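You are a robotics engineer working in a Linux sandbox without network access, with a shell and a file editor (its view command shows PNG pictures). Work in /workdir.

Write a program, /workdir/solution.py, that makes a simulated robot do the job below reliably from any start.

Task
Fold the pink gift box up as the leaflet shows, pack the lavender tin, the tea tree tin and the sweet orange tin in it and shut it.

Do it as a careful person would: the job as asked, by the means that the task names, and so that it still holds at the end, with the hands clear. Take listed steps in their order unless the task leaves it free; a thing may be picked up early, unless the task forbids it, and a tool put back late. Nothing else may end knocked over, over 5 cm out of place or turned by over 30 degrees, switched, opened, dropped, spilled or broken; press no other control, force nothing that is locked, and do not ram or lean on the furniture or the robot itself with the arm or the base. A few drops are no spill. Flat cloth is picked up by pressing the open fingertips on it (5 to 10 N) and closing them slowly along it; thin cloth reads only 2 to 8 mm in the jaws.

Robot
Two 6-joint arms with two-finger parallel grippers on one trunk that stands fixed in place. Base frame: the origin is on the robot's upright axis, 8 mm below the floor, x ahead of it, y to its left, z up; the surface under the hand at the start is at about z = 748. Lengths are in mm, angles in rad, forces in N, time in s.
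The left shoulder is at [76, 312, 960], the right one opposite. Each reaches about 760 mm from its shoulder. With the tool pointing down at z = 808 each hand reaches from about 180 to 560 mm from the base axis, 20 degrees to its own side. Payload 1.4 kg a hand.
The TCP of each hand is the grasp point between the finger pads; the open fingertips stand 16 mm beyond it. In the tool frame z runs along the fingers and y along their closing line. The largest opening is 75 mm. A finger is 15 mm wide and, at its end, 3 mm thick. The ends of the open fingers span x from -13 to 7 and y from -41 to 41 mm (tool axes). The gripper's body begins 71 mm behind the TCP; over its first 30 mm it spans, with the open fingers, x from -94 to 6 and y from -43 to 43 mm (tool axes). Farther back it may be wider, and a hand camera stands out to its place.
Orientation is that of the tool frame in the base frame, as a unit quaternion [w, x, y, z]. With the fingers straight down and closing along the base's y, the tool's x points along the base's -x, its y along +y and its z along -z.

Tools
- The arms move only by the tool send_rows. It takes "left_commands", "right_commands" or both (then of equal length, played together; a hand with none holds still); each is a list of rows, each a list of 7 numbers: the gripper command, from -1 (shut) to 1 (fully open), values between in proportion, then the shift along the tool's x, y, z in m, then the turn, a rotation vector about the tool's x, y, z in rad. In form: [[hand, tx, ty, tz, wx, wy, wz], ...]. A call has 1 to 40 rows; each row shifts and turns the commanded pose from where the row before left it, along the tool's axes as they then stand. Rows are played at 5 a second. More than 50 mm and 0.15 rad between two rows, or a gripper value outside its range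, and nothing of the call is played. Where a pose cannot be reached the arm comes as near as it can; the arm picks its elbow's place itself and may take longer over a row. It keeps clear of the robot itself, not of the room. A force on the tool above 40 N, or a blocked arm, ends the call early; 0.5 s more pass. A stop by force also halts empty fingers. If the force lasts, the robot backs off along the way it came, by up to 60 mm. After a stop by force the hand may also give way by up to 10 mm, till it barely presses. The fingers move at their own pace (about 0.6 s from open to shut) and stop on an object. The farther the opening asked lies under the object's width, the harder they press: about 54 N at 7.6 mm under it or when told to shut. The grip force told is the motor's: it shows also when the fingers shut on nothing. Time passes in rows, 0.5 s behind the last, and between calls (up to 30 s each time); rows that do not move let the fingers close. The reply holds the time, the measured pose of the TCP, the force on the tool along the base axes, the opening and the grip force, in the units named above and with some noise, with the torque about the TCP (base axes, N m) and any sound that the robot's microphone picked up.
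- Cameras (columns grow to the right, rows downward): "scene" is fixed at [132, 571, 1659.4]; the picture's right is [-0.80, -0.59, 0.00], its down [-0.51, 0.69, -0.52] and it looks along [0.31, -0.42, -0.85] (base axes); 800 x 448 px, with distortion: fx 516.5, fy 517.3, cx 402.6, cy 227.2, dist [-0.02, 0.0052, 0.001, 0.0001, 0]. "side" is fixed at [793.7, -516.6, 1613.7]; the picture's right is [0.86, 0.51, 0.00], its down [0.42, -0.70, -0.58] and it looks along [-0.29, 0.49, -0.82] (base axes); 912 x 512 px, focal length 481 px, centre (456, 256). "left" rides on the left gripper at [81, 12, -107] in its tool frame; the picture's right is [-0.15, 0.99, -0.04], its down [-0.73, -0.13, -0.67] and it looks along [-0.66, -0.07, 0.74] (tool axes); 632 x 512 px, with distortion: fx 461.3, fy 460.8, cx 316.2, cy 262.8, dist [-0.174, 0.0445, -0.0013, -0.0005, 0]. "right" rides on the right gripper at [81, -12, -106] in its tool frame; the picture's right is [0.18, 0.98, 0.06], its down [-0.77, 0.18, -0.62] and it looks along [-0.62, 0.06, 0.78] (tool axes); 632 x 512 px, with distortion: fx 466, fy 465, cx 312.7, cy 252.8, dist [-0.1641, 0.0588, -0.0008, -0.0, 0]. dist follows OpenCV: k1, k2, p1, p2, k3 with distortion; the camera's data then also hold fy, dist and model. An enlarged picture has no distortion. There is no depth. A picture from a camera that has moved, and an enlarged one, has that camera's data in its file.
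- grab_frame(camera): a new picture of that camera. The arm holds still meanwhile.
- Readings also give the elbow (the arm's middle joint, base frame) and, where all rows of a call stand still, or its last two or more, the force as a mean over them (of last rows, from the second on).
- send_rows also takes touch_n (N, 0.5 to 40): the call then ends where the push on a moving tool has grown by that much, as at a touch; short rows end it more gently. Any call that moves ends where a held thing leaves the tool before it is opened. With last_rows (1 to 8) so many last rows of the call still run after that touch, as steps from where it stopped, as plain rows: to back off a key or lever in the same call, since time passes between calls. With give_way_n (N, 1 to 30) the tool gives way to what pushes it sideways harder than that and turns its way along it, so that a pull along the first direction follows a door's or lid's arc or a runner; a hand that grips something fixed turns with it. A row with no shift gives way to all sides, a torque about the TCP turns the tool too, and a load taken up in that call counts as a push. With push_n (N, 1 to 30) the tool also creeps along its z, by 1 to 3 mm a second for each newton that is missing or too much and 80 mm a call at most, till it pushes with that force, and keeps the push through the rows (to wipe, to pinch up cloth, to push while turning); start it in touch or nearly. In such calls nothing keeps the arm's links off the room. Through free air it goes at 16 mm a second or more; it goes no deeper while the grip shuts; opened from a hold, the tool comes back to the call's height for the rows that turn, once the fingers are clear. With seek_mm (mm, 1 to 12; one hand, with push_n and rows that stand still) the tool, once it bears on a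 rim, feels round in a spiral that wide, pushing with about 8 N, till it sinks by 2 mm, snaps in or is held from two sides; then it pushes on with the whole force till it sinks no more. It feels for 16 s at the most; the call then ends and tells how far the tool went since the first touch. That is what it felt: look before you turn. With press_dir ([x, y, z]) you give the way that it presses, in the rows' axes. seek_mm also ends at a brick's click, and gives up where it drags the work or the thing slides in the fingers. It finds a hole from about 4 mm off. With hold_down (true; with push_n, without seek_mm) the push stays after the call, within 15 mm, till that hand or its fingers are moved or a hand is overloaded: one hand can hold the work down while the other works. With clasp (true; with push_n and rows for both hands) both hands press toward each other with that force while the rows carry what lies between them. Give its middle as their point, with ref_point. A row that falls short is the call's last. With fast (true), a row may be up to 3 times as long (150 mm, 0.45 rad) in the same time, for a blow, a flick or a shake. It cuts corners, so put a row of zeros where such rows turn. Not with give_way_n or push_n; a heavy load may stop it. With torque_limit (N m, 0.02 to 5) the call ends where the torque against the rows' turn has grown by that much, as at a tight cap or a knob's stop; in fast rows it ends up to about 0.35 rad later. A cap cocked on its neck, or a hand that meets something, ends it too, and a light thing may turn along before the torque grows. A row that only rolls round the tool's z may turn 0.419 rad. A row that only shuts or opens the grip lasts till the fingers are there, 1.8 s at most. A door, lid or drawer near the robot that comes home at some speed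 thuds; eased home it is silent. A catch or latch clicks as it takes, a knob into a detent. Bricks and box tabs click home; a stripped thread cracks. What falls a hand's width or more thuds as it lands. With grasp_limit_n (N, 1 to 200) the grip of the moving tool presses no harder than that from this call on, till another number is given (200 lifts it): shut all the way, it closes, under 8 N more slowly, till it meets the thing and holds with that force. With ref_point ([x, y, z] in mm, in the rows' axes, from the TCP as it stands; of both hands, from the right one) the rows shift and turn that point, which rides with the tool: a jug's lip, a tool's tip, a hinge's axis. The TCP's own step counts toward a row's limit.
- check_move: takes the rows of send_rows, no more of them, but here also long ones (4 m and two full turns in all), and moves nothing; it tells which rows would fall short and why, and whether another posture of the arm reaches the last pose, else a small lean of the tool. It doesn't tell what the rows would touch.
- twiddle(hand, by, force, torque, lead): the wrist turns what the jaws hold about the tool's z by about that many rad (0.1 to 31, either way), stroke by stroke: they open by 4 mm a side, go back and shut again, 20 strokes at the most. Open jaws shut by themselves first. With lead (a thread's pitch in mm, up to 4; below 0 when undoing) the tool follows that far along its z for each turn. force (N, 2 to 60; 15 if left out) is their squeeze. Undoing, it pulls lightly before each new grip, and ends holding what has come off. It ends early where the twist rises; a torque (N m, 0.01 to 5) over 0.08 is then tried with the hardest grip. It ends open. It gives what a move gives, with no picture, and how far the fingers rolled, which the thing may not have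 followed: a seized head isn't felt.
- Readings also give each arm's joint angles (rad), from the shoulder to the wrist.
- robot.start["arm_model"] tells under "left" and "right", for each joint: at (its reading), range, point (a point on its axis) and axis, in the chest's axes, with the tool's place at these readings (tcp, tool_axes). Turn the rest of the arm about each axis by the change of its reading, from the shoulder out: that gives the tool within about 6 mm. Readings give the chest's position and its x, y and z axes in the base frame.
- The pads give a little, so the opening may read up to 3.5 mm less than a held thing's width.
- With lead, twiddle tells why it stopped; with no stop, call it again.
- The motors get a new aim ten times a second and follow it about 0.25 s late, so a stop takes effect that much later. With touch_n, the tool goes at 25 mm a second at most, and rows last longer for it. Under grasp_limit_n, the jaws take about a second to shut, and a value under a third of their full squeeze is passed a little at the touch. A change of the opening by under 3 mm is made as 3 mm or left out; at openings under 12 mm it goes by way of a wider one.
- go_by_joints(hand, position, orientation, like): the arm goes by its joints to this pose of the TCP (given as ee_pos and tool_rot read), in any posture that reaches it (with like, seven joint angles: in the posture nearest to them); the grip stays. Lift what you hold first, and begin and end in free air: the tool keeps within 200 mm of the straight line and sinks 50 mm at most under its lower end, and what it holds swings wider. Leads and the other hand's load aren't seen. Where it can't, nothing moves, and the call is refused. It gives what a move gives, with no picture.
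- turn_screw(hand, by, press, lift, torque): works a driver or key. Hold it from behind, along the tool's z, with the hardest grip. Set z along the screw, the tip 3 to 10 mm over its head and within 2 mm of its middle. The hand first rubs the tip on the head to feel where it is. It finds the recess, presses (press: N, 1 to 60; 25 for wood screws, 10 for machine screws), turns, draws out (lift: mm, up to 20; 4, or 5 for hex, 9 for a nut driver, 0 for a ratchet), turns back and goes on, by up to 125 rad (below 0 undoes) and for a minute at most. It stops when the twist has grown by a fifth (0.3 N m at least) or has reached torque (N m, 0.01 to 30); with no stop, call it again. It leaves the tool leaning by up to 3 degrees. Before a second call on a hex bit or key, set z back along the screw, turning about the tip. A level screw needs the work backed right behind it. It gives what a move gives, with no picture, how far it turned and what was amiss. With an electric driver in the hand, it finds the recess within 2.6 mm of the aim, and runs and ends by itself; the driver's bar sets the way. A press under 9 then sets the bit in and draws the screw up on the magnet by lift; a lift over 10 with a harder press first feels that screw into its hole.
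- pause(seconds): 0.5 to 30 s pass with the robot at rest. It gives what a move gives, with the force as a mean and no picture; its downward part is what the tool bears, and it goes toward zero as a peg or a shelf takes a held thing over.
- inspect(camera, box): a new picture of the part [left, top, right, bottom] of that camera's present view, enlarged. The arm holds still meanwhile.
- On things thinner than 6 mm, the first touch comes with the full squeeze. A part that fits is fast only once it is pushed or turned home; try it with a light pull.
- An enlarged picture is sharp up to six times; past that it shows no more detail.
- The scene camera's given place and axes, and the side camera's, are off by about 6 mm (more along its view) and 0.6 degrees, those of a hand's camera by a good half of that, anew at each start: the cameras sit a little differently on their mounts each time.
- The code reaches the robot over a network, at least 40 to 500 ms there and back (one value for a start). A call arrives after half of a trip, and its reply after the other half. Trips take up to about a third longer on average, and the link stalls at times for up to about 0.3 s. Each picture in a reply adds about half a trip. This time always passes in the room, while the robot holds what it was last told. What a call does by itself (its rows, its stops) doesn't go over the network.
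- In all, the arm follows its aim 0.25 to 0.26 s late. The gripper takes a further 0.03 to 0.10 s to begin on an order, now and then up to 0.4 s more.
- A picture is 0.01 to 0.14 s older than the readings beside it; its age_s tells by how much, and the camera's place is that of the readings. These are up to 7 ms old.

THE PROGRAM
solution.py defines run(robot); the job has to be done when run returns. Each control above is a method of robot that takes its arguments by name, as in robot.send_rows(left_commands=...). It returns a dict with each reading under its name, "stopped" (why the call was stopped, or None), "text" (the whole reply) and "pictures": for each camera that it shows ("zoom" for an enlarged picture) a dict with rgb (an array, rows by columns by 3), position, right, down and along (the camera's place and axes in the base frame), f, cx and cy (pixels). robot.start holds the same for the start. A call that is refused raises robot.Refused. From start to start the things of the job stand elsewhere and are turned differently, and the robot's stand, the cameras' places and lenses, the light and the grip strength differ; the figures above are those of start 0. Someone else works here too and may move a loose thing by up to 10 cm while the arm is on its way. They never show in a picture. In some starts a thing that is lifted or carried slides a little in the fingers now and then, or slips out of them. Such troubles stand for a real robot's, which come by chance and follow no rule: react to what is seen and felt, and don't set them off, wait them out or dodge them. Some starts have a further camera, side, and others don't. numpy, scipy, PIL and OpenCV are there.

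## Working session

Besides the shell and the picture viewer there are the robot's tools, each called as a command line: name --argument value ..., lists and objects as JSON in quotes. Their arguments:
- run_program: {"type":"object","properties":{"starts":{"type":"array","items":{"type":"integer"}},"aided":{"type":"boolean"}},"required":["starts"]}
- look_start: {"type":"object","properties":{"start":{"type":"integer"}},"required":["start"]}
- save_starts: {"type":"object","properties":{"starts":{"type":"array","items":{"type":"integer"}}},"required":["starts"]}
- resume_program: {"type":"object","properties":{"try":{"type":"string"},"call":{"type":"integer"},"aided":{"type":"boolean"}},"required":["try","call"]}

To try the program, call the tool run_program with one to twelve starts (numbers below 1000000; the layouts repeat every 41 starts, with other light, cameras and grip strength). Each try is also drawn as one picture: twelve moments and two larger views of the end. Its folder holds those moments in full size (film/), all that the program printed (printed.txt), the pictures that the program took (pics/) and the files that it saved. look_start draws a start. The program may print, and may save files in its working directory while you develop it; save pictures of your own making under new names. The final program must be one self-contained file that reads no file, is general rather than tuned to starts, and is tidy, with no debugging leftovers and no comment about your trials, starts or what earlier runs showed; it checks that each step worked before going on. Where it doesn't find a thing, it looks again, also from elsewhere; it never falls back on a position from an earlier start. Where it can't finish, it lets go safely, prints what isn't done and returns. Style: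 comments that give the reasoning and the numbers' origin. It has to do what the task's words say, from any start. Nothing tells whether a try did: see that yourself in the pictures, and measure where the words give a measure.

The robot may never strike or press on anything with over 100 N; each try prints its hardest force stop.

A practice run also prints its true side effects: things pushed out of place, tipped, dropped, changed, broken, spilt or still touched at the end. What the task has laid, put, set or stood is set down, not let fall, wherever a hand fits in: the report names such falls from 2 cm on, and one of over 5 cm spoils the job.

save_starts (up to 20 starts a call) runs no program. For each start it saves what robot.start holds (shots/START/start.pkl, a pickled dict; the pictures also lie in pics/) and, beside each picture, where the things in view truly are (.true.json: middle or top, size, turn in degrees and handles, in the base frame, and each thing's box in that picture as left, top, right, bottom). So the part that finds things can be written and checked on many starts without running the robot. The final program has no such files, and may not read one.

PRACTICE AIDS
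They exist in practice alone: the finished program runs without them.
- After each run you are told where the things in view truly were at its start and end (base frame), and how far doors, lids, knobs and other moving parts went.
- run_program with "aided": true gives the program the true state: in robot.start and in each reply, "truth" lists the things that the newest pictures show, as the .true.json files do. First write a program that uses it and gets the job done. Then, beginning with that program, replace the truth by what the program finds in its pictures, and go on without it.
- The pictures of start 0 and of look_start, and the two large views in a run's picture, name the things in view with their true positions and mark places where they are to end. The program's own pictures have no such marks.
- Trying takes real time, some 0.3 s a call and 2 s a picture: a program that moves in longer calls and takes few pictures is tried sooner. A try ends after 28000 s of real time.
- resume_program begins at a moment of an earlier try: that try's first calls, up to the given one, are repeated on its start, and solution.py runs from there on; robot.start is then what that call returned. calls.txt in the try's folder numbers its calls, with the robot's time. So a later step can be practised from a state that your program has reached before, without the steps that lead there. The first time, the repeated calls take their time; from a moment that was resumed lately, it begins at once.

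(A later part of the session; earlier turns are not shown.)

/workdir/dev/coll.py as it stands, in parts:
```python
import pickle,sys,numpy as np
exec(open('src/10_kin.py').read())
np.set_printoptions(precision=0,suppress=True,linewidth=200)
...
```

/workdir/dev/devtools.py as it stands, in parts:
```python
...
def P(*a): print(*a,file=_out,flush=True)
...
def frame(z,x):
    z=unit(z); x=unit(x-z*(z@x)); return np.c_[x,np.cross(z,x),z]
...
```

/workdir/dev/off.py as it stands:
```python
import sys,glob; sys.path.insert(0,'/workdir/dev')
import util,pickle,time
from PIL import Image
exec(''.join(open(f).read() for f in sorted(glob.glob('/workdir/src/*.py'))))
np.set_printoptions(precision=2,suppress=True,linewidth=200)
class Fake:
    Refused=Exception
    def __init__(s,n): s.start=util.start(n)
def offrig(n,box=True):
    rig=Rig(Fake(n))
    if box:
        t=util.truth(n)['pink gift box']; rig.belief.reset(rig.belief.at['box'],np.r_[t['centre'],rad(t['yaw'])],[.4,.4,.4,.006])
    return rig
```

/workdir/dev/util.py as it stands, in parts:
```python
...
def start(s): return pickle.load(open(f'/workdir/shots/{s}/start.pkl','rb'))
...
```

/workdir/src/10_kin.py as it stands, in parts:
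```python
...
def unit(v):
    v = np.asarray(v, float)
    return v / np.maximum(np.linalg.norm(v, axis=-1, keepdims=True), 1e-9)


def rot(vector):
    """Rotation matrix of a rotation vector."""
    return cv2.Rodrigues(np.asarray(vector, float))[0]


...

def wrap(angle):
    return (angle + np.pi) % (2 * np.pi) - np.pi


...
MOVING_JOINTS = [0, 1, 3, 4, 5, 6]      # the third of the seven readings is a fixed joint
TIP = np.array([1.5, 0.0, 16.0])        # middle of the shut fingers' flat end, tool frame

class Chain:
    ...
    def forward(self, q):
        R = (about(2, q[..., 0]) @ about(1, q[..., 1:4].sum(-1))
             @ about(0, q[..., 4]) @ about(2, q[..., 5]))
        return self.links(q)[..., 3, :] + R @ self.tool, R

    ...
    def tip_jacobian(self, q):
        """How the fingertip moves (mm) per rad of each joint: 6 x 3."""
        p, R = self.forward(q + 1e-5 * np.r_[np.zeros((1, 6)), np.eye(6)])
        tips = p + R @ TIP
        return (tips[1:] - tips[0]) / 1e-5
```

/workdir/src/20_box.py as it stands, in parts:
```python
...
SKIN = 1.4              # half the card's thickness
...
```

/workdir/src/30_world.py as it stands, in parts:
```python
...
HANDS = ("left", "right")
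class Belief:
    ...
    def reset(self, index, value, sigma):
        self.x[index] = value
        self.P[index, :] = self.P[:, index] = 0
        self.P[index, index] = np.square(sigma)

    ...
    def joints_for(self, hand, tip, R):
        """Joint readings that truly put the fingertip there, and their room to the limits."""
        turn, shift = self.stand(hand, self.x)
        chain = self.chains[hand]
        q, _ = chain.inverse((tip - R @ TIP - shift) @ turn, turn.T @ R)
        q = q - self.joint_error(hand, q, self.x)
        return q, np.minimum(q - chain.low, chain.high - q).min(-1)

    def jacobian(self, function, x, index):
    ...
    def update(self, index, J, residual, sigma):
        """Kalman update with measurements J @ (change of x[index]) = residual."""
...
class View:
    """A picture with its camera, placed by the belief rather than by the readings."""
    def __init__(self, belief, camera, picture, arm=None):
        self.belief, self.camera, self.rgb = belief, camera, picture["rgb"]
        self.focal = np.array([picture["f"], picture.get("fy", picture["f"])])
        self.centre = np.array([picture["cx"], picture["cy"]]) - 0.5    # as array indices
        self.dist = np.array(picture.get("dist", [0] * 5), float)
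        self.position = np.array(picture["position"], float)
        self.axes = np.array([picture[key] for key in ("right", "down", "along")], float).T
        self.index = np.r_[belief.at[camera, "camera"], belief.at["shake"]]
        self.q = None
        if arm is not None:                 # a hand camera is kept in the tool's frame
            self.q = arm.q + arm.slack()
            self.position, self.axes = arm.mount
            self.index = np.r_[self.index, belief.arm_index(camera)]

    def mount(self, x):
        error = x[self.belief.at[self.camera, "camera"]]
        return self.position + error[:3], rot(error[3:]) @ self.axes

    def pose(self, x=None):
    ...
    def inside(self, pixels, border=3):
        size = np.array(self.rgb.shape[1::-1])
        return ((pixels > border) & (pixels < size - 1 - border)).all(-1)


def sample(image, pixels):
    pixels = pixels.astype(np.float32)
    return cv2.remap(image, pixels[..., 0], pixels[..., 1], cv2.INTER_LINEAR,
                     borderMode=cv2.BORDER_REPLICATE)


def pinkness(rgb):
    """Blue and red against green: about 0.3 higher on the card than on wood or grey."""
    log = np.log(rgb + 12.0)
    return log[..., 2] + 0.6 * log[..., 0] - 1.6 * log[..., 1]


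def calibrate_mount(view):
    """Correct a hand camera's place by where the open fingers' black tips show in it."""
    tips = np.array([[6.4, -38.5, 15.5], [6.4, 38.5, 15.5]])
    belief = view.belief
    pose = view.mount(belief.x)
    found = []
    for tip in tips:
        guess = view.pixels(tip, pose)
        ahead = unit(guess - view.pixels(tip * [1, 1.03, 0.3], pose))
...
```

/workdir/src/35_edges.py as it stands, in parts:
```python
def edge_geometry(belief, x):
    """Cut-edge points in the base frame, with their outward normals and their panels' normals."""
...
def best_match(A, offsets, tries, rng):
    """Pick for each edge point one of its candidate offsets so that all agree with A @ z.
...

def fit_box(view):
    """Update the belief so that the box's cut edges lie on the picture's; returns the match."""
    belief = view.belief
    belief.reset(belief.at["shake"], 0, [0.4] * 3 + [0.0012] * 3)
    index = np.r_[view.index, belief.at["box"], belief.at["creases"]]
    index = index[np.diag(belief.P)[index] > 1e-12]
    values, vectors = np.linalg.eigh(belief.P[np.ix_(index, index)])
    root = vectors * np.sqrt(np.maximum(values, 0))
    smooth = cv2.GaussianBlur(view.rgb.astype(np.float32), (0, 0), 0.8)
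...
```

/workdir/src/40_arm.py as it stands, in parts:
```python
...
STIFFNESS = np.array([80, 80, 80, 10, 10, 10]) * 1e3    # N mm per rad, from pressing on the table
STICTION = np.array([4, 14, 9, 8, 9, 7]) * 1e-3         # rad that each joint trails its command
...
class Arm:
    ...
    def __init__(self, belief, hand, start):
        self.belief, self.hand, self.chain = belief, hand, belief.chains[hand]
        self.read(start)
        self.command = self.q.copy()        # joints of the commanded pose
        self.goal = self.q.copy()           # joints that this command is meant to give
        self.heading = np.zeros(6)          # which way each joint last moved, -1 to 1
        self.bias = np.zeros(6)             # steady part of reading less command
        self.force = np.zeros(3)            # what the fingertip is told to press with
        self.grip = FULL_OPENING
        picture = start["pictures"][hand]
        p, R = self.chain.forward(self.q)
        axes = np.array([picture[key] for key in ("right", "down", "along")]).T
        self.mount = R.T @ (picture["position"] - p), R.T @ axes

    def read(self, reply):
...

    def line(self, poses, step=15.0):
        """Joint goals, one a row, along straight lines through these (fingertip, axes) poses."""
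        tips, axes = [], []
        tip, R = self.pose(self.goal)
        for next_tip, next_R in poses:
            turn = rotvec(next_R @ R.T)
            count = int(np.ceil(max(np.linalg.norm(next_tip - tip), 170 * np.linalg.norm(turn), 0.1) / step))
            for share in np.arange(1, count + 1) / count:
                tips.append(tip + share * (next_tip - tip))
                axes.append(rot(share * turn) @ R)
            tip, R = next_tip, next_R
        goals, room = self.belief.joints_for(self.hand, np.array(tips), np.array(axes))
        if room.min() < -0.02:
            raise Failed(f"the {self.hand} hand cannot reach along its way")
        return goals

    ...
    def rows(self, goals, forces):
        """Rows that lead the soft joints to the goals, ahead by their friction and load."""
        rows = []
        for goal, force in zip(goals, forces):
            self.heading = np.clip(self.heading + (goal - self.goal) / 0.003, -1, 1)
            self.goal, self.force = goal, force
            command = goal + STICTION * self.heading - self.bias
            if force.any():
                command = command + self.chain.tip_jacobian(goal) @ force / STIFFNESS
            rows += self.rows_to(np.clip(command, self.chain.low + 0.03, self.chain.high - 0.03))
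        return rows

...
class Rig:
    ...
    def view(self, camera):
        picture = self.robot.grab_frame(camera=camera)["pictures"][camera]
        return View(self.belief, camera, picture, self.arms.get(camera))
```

View /workdir/pics/w.png

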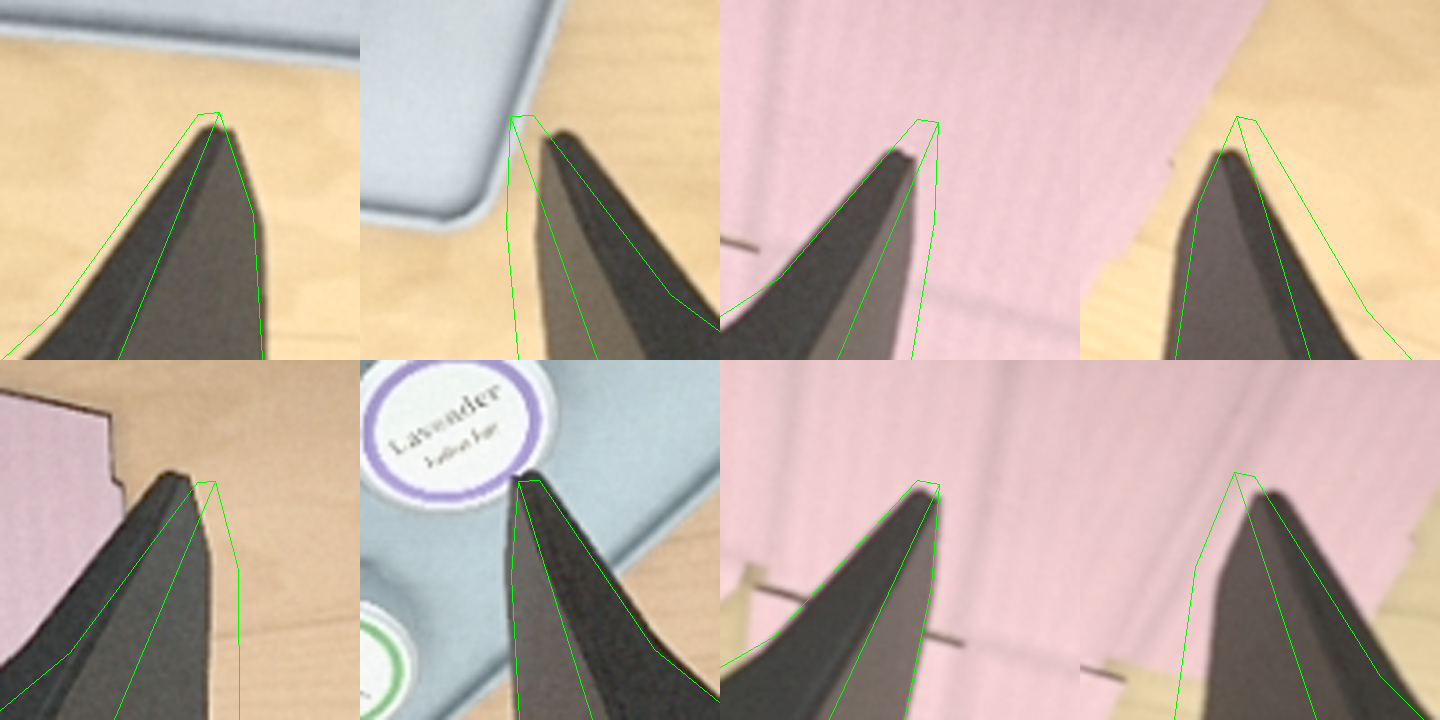

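```bash
cd /workdir && cp src/35_edges.py dev/old_edges.txt && python3 - <<'E'
s=open('src/30_world.py').read()
s=s[:s.index('def calibrate_mount')].rstrip()+'\n'
open('src/30_world.py','w').write(s)
s=open('src/35_edges.py').read()
s=s[:s.index('def fit_box')]+'''def align(view, index, outline, contrast, noise, least):
    """Update the belief so that a model's edges lie on the picture's.

    outline(x) gives the edges' pixels at the state x, the pixels of points a little outside
    them, of points a little along them, and which of them can be seen. contrast(grid, seen)
    scores the places on a line across each edge. Returns each edge point's agreement; with
    less than `least` of it in all, the belief stays as it was.
    """
    belief = view.belief
    index = index[np.diag(belief.P)[index] > 1e-12]
    values, vectors = np.linalg.eigh(belief.P[np.ix_(index, index)])
    root = vectors * np.sqrt(np.maximum(values, 0))
    rng = np.random.default_rng(0)
    before, x = (belief.x, belief.P), belief.x
    for stage in range(3):
        pixels, outside, along, seen = outline(x)
        across = unit(along - pixels) @ [[0, 1], [-1, 0]]
        across *= np.where(np.sum(across * (outside - pixels), 1) < 0, -1, 1)[:, None]
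        seen = seen() & view.inside(pixels, -30 if stage == 0 else 3)
        agreement = np.zeros(len(pixels))
        if seen.sum() < least:
            break
        J = belief.jacobian(lambda x: np.sum(outline(x)[0] * across, 1)[seen], x, index)
        reach = int(min(70, 5 + 3 * np.linalg.norm(J @ root, axis=1).max()) if stage == 0 else 12 / stage)
        steps = np.arange(-reach - 4, reach + 4.1, 0.5)
        grid = pixels[seen, None] + across[seen, None] * steps[:, None]
        score = contrast(grid, seen) * view.inside(grid)
        left, middle, right = score[:, :-2], score[:, 1:-1], score[:, 2:]
        peak = (middle > left) & (middle >= right) & (middle > 1)
        place = steps[1:-1] + 0.25 * (right - left) / np.maximum(2 * middle - left - right, 1e-6)
        strongest = np.argsort(-middle * peak, axis=1)[:, :4]
        offsets = np.take_along_axis(np.where(peak, place, 1e3), strongest, 1)
        belief.x, belief.P = before
        chosen, agreement[seen] = best_match(J @ root, offsets + (J @ (x - belief.x)[index])[:, None],
                                             12 if stage == 0 else 1, rng)
        belief.update(index, J, chosen, noise / np.sqrt(agreement[seen] + 1e-12))
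        x = belief.x
    view.matched = pixels[seen], agreement[seen]  # DEV
    if agreement.sum() < least:
        belief.x, belief.P = before
        agreement[:] = 0
    return agreement


def fall(image, grid):
    """How much the image drops from inside to outside at each place of the grid's rows."""
    profile = cv2.GaussianBlur(sample(image, grid), (13, 1), 2.2)
    drop = np.zeros_like(profile)
    drop[:, 3:-3] = profile[:, :-6] - profile[:, 6:]
    return drop


# One finger's outline as its camera sees it (tool frame, y from the pad outward).
FINGER_OUTLINE = np.array([[7, 27, -50], [7, 6.7, -11], [7, 2, 16], [7, 0, 16], [-4, 0, 16],
                           [-50, 0, -31]], float)


def fit_fingers(view, opening):
    """Correct a hand camera's place by where the black fingers show in its picture."""
    points, along = [], []
    for a, b, count in zip(FINGER_OUTLINE, FINGER_OUTLINE[1:], (6, 8, 3, 5, 8)):
        points += list(a + np.linspace(0, 1, count + 4)[2:-2, None] * (b - a))
        along += [unit(b - a)] * count
    points = np.array(points) + [0, opening / 2, 0]
    points, along = np.r_[points, points * [1, -1, 1]], np.r_[along, np.multiply(along, [-1, 1, -1])]

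    def outline(x):
        pixels, ahead = view.pixels(np.array([points, points + along]), view.mount(x))
        return pixels, pixels + (ahead - pixels) @ [[0, 1], [-1, 0]], ahead, lambda: True

    dark = -view.smooth.max(2)
    return align(view, view.belief.at[view.camera, "camera"], outline,
                 lambda grid, _: fall(dark, grid) / 25, 1.2, 0.6 * len(points)).any()


def fit_box(view):
    """Correct the belief by the box's cut edges; returns how many edge points agree."""
    belief = view.belief
    belief.reset(belief.at["shake"], 0, [0.4] * 3 + [0.0012] * 3)
    pink = pinkness(view.smooth)
    dark = cv2.dilate(cv2.erode((view.smooth.mean(2) < 55).astype(np.uint8), np.ones((11, 11))),
                      np.ones((19, 19))).astype(np.float32)

    def outline(x):
        points, normals, faces = edge_geometry(belief, x)
        points = points + SKIN * faces
        return (*view.pixels(points + [0 * normals, normals, np.cross(normals, faces)], view.pose(x)),
                lambda: True)

    return align(view, np.r_[view.index, belief.at["box"], belief.at["creases"]], outline,
                 lambda grid, _: fall(pink, grid) / 0.06 * (sample(dark, grid) < 0.5), 1.0, 25).sum()
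'''
open('src/35_edges.py','w').write(s)
s=open('src/30_world.py').read()
s=s.replace('''        self.focal = np''','''        self.smooth = cv2.GaussianBlur(self.rgb.astype(np.float32), (0, 0), 0.8)
        self.focal = np''')
open('src/30_world.py','w').write(s)
E
cat > dev/fing1.py <<'E'
exec(open('/workdir/dev/off.py').read())
from scipy.optimize import least_squares
obs=[]
for n in range(20):
  for h in HANDS:
    rig=offrig(n); b=rig.belief; v=View(b,h,rig.robot.start['pictures'][h],rig.arms[h]); ok=fit_fingers(v,rig.arms[h].opening)
    e=b.x[b.at[h,'camera']]
    if not ok: print('fail',n,h,v.matched[1].sum()); continue
    # subpixel edge points near the fit
    pts=[];g=-v.smooth.mean(2)
    for s in(1,-1):
      O=(FINGER_OUTLINE+[0,37.45,0])*[1,s,1]; U=v.pixels(O,v.mount(b.x))
      for k,c in enumerate((8,8,1,4,8)):
        sh=np.linspace(0,1,c+4)[2:-2,None]; u=v.pixels(O[k]+sh*(O[k+1]-O[k]),v.mount(b.x)); nr=s*unit(U[k+1]-U[k])@[[0,1],[-1,0]]
        st=np.arange(-8,8.1,.5); f=fall(g,u[:,None]+nr*st[:,None])
        for uu,ff in zip(u,f):
            i=ff.argmax()
            if ff[i]>30 and 4<i<len(st)-5: pts.append((s,k,*(uu+nr*(st[i]+.25*(ff[i+1]-ff[i-1])/(2*ff[i]-ff[i-1]-ff[i+1])))))
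    pts=np.array(pts); K=np.array([[v.focal[0],0,v.centre[0]],[0,v.focal[1],v.centre[1]],[0,0,1]])
    r=cv2.undistortPoints(pts[:,None,2:].copy(),K,v.dist)[:,0]
    obs.append((v.position,v.axes,pts[:,0],pts[:,1].astype(int),np.c_[r,np.ones(len(r))],e,h))
def geom(g): return np.array([[7,27+g[0],-50],[7,6.7+g[1],-11+g[2]],[7,2+g[3],16],[7,0,16],[-4+g[4],0,16],[-50+g[5],0,-31]])+[0,37.45+g[6],0]
def res(p):
    O=geom(p[:7]); out=[p[:7]/5]
    for (pos,ax,s,k,r,_,_),e in zip(obs,p[7:].reshape(-1,6)):
        m=np.c_[s*0+1,s,s*0+1]; A=rot(e[3:])@ax; a=(O[k]*m-pos-e[:3])@A; c=(O[k+1]*m-pos-e[:3])@A; l=np.cross(a,c)
        out+=[(l*r).sum(1)/np.hypot(l[:,0],l[:,1])*460/.4,e/[3.5,3.5,3.5,.006,.006,.006]]
    return np.concatenate(out)
p0=np.r_[np.zeros(7),np.concatenate([o[5] for o in obs])]; print(np.median(abs(res(p0))))
for h in HANDS: E_=np.array([o[5] for o in obs if o[6]==h])*[1,1,1,57,57,57]; print(h,E_.mean(0),E_.std(0))
S=least_squares(res,p0,loss='soft_l1',f_scale=2,x_scale='jac',max_nfev=15); print(S.x[:7],np.median(abs(S.fun)))
for h in HANDS: E_=S.x[7:].reshape(-1,6)[[o[6]==h for o in obs]]*[1,1,1,57,57,57]; print(h,E_.mean(0),E_.std(0))
E
python3 dev/fing1.py
```

```text
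fail 0 left 26.858102576016524
fail 0 right 28.003371209542774
fail 1 left 29.3278096178832
fail 1 right 25.520809705966943
fail 2 left 27.609350575055302
fail 2 right 28.108053679092894
fail 3 left 26.343137071169757
fail 3 right 27.019933683239962
fail 4 left 25.186484716030698
fail 4 right 24.457500789402346
fail 5 left 25.57141214545126
fail 5 right 22.5706593000773
fail 6 left 26.282694496532272
fail 6 right 28.102899803538687
fail 7 left 27.98577419168287
fail 7 right 22.75003659673707
fail 8 left 24.88649883738765
fail 8 right 26.593998714819413
fail 9 left 28.70497060193686
fail 9 right 27.29681553883921
fail 10 left 25.52913875610069
fail 10 right 25.67742533518766
fail 11 left 24.606164723514222
fail 11 right 26.98161501254231
fail 12 left 24.563197828047805
fail 12 right 27.919012020062397
fail 13 left 27.720798729607132
fail 13 right 25.393771496399534
fail 14 left 27.084294159058928
fail 14 right 25.52199682864868
fail 15 left 25.57354467628929
fail 15 right 25.59097046424915
fail 16 left 28.86999516454611
fail 16 right 26.786706466837902
fail 17 left 27.820553939070383
fail 17 right 26.71517018137381
fail 18 left 27.03094410212303
fail 18 right 28.791781083809475
fail 19 left 26.904815373385933
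fail 19 right 25.499487139323747Traceback (most recent call last):
  File "/workdir/dev/fing1.py", line 29, in <module>
    p0=np.r_[np.zeros(7),np.concatenate([o[5] for o in obs])]; print(np.median(abs(res(p0))))
                         ~~~~~~~~~~~~~~^^^^^^^^^^^^^^^^^^^^^
ValueError: need at least one array to concatenate
```

```bash
cd /workdir && sed -i 's/1.2, 0.6 \* len(points)/1.2, 0.3 * len(points)/' src/35_edges.py && sed -i 's/st=np.arange(-8,8.1,.5)/st=np.arange(-14,14.1,.5)/' dev/fing1.py && python3 dev/fing1.py && cat > dev/fing2.py <<'E'
exec(open('/workdir/dev/off.py').read())
ims=[]
for n,h in((3,'left'),(13,'right')):
    rig=offrig(n); v=View(rig.belief,h,rig.robot.start['pictures'][h],rig.arms[h]); fit_fingers(v,74.9); pose=v.mount(rig.belief.x)
    I=cv2.resize(np.clip(v.rgb[130:430]**.6*10,0,255).astype(np.uint8),None,fx=2,fy=2,interpolation=cv2.INTER_CUBIC)
    for s in(-1,1):
        u=(v.pixels((FINGER_OUTLINE+[0,37.45,0])*[1,s,1],pose)-[0,130]+.5)*2-.5; cv2.polylines(I,[u.round().astype(np.int32)],False,(0,255,0),1)
    ims.append(I)
Image.fromarray(np.vstack(ims)).save('/workdir/pics/w.png')
E
python3 dev/fing2.py
```

```text
2.3936980120167775
left [-0.81 -1.77  2.85 -0.01 -0.09  0.05] [2.81 2.32 3.15 0.13 0.06 0.11]
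right [-1.3   0.04  3.46  0.02 -0.03  0.03] [2.98 1.45 2.75 0.07 0.11 0.1 ]
[-3.53  0.8  -0.51  0.73 -2.79 11.06  0.43] 0.3667532061755616
left [ 0.02 -1.06 -0.43  0.08  0.37  0.27] [2.91 2.56 3.08 0.23 0.18 0.25]
right [-0.32 -0.95  0.78 -0.17  0.25 -0.24] [3.14 1.72 2.79 0.13 0.23 0.28]
```

View /workdir/pics/w.png

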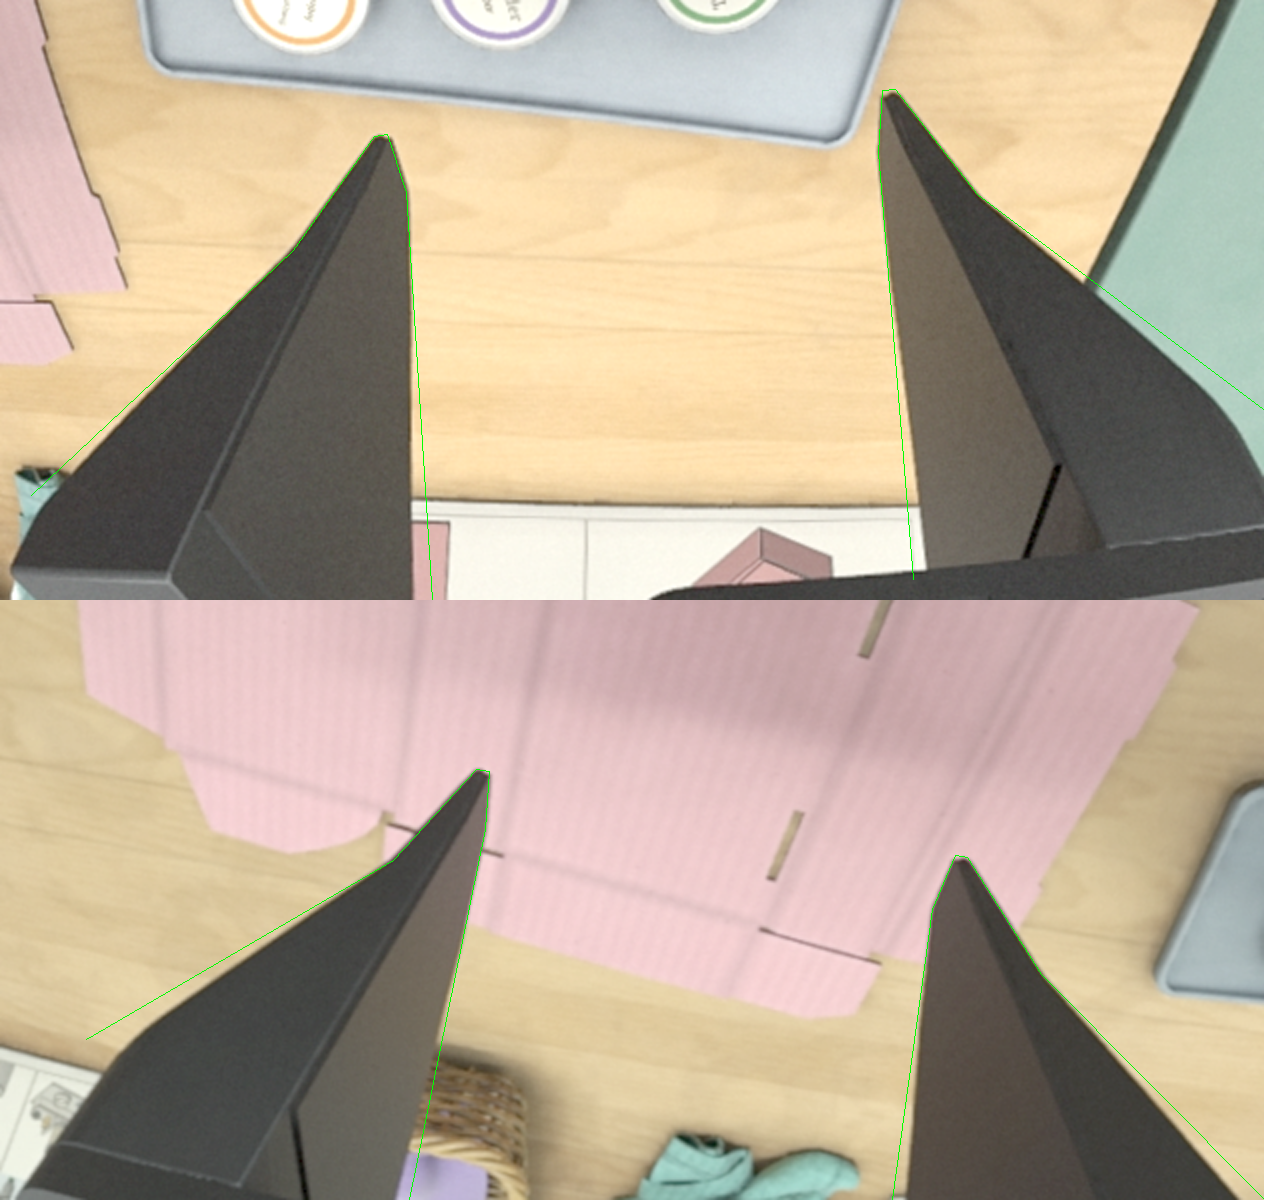

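```bash
cd /workdir
python3 - <<'E'
import re
def sub(f,a,b):
    s=open(f).read(); assert a in s,(f,a); open(f,'w').write(s.replace(a,b))
sub('src/35_edges.py','''[[7, 27, -50], [7, 6.7, -11], [7, 2, 16], [7, 0, 16], [-4, 0, 16],
                           [-50, 0, -31]], float)''','''[[7, 23.9, -50], [7, 7.9, -11.5], [7, 3.15, 16], [7, 0.4, 16],
                           [-6.8, 0.4, 16], [-39, 0.4, -31]])''')
sub('src/35_edges.py','0.3 * len(points)','0.6 * len(points)')
sub('src/10_kin.py','[1.5, 0.0, 16.0]','[0.0, 0.0, 16.0]')
sub('src/10_kin.py','''self.forward(q + 1e-5 * np.r_[np.zeros((1, 6)), np.eye(6)])
        tips = p + R @ TIP
        return (tips[1:] - tips[0]) / 1e-5''','''self.forward(q[..., None, :] + 1e-5 * np.r_[np.zeros((1, 6)), np.eye(6)])
        tips = p + R @ TIP
        return (tips[..., 1:, :] - tips[..., :1, :]) / 1e-5''')
sub('src/10_kin.py','''def wrap(angle):''','''def frame(z, x):
    """Tool axes with the fingers along z and the camera's side as near to x as can be."""
    z = unit(z)
    x = unit(x - z * (z @ x))
    return np.c_[x, np.cross(z, x), z]


def wrap(angle):''')
sub('src/40_arm.py','''            command = goal + STICTION * self.heading - self.bias
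            if force.any():
                command = command + self.chain.tip_jacobian(goal) @ force / STIFFNESS
''','''            command = self.loaded(goal, force) + STICTION * self.heading
''')
sub('src/40_arm.py','''        self.bias = np.zeros(6)             # steady part of reading less command
''','')
sub('src/40_arm.py','''    def line(self, poses''','''    def loaded(self, q, force):
        """The command under which the fingertip, held at joints q, presses with that force."""
        return q + (self.chain.tip_jacobian(q) @ np.asarray(force, float)[..., None])[..., 0] / STIFFNESS

    def joints(self, tips, axes):
        return self.belief.joints_for(self.hand, np.asarray(tips, float), np.asarray(axes))

    def line(self, poses''')
sub('src/40_arm.py','self.belief.joints_for(self.hand, np.array(tips), np.array(axes))','self.joints(tips, axes)')
E
cat dev/ed.py; python3 - <<'E'
exec(open('/workdir/dev/off.py').read())
r=[]
for n in range(20):
  for h in HANDS:
    rig=offrig(n); v=View(rig.belief,h,rig.robot.start['pictures'][h],rig.arms[h]); fit_fingers(v,rig.arms[h].opening); r.append(int(v.matched[1].sum()))
print(r); c=rig.right.chain; print(c.low,c.high,c.base,c.tool,c.upper,c.fore,c.wrist,c.crank)
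for n in range(20): s=util.start(n); print(n,np.round(s['left_ee_pos']),np.round(s['right_ee_pos']),end='; ')
E
```

```text
def sub(f,a,b):
    f='/workdir/'+f; s=open(f).read(); assert s.count(a)==1,(s.count(a),a); open(f,'w').write(s.replace(a,b,1))
def between(f,a,b,new):
    f='/workdir/'+f; s=open(f).read(); i=s.index(a); j=s.index(b,i+1) if b else len(s); open(f,'w').write(s[:i]+new+s[j:])
[54, 53, 57, 55, 57, 56, 55, 54, 56, 55, 56, 53, 57, 54, 52, 52, 54, 55, 55, 55, 55, 51, 48, 57, 57, 52, 56, 52, 53, 51, 49, 56, 57, 55, 56, 52, 55, 55, 55, 55]
[-2.58 -1.54  0.44 -1.54 -1.54 -2.06] [3.02 2.06 3.05 1.54 1.54 2.06] [  60.2 -299.9  959.9] [ 44.02   0.02 166.28] 264.0146965606271 252.2365556377584 73.99042613320056 -0.23984715138175794
0 [ 253.  479. 1012.] [ 316. -115.  961.]; 1 [356. 225. 975.] [323. -82. 946.]; 2 [274. 447. 956.] [ 296. -152. 1024.]; 3 [325. 226. 962.] [ 312. -116.  962.]; 4 [310. 381. 958.] [271.  27. 958.]; 5 [256. 469. 996.] [ 354. -174.  956.]; 6 [330. 217. 956.] [270. -48. 956.]; 7 [312. 114. 951.] [ 298. -149. 1015.]; 8 [266. 290. 954.] [270.  25. 956.]; 9 [312. 120. 980.] [ 356. -171.  948.]; 10 [ 265.  460. 1010.] [ 296. -151. 1021.]; 11 [ 203.  520. 1005.] [273.  -7. 945.]; 12 [279. 443. 994.] [ 338. -200.  962.]; 13 [289. 271. 960.] [271. -18. 961.]; 14 [345. 190. 958.] [267. -58. 989.]; 15 [358. 483. 950.] [ 291. -164. 1017.]; 16 [347. 188. 948.] [ 314. -110.  947.]; 17 [274.   3. 959.] [ 285. -331.  957.]; 18 [377. 262. 952.] [267. -59. 952.]; 19 [343. 281. 980.] [271. -19. 947.]; 
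```

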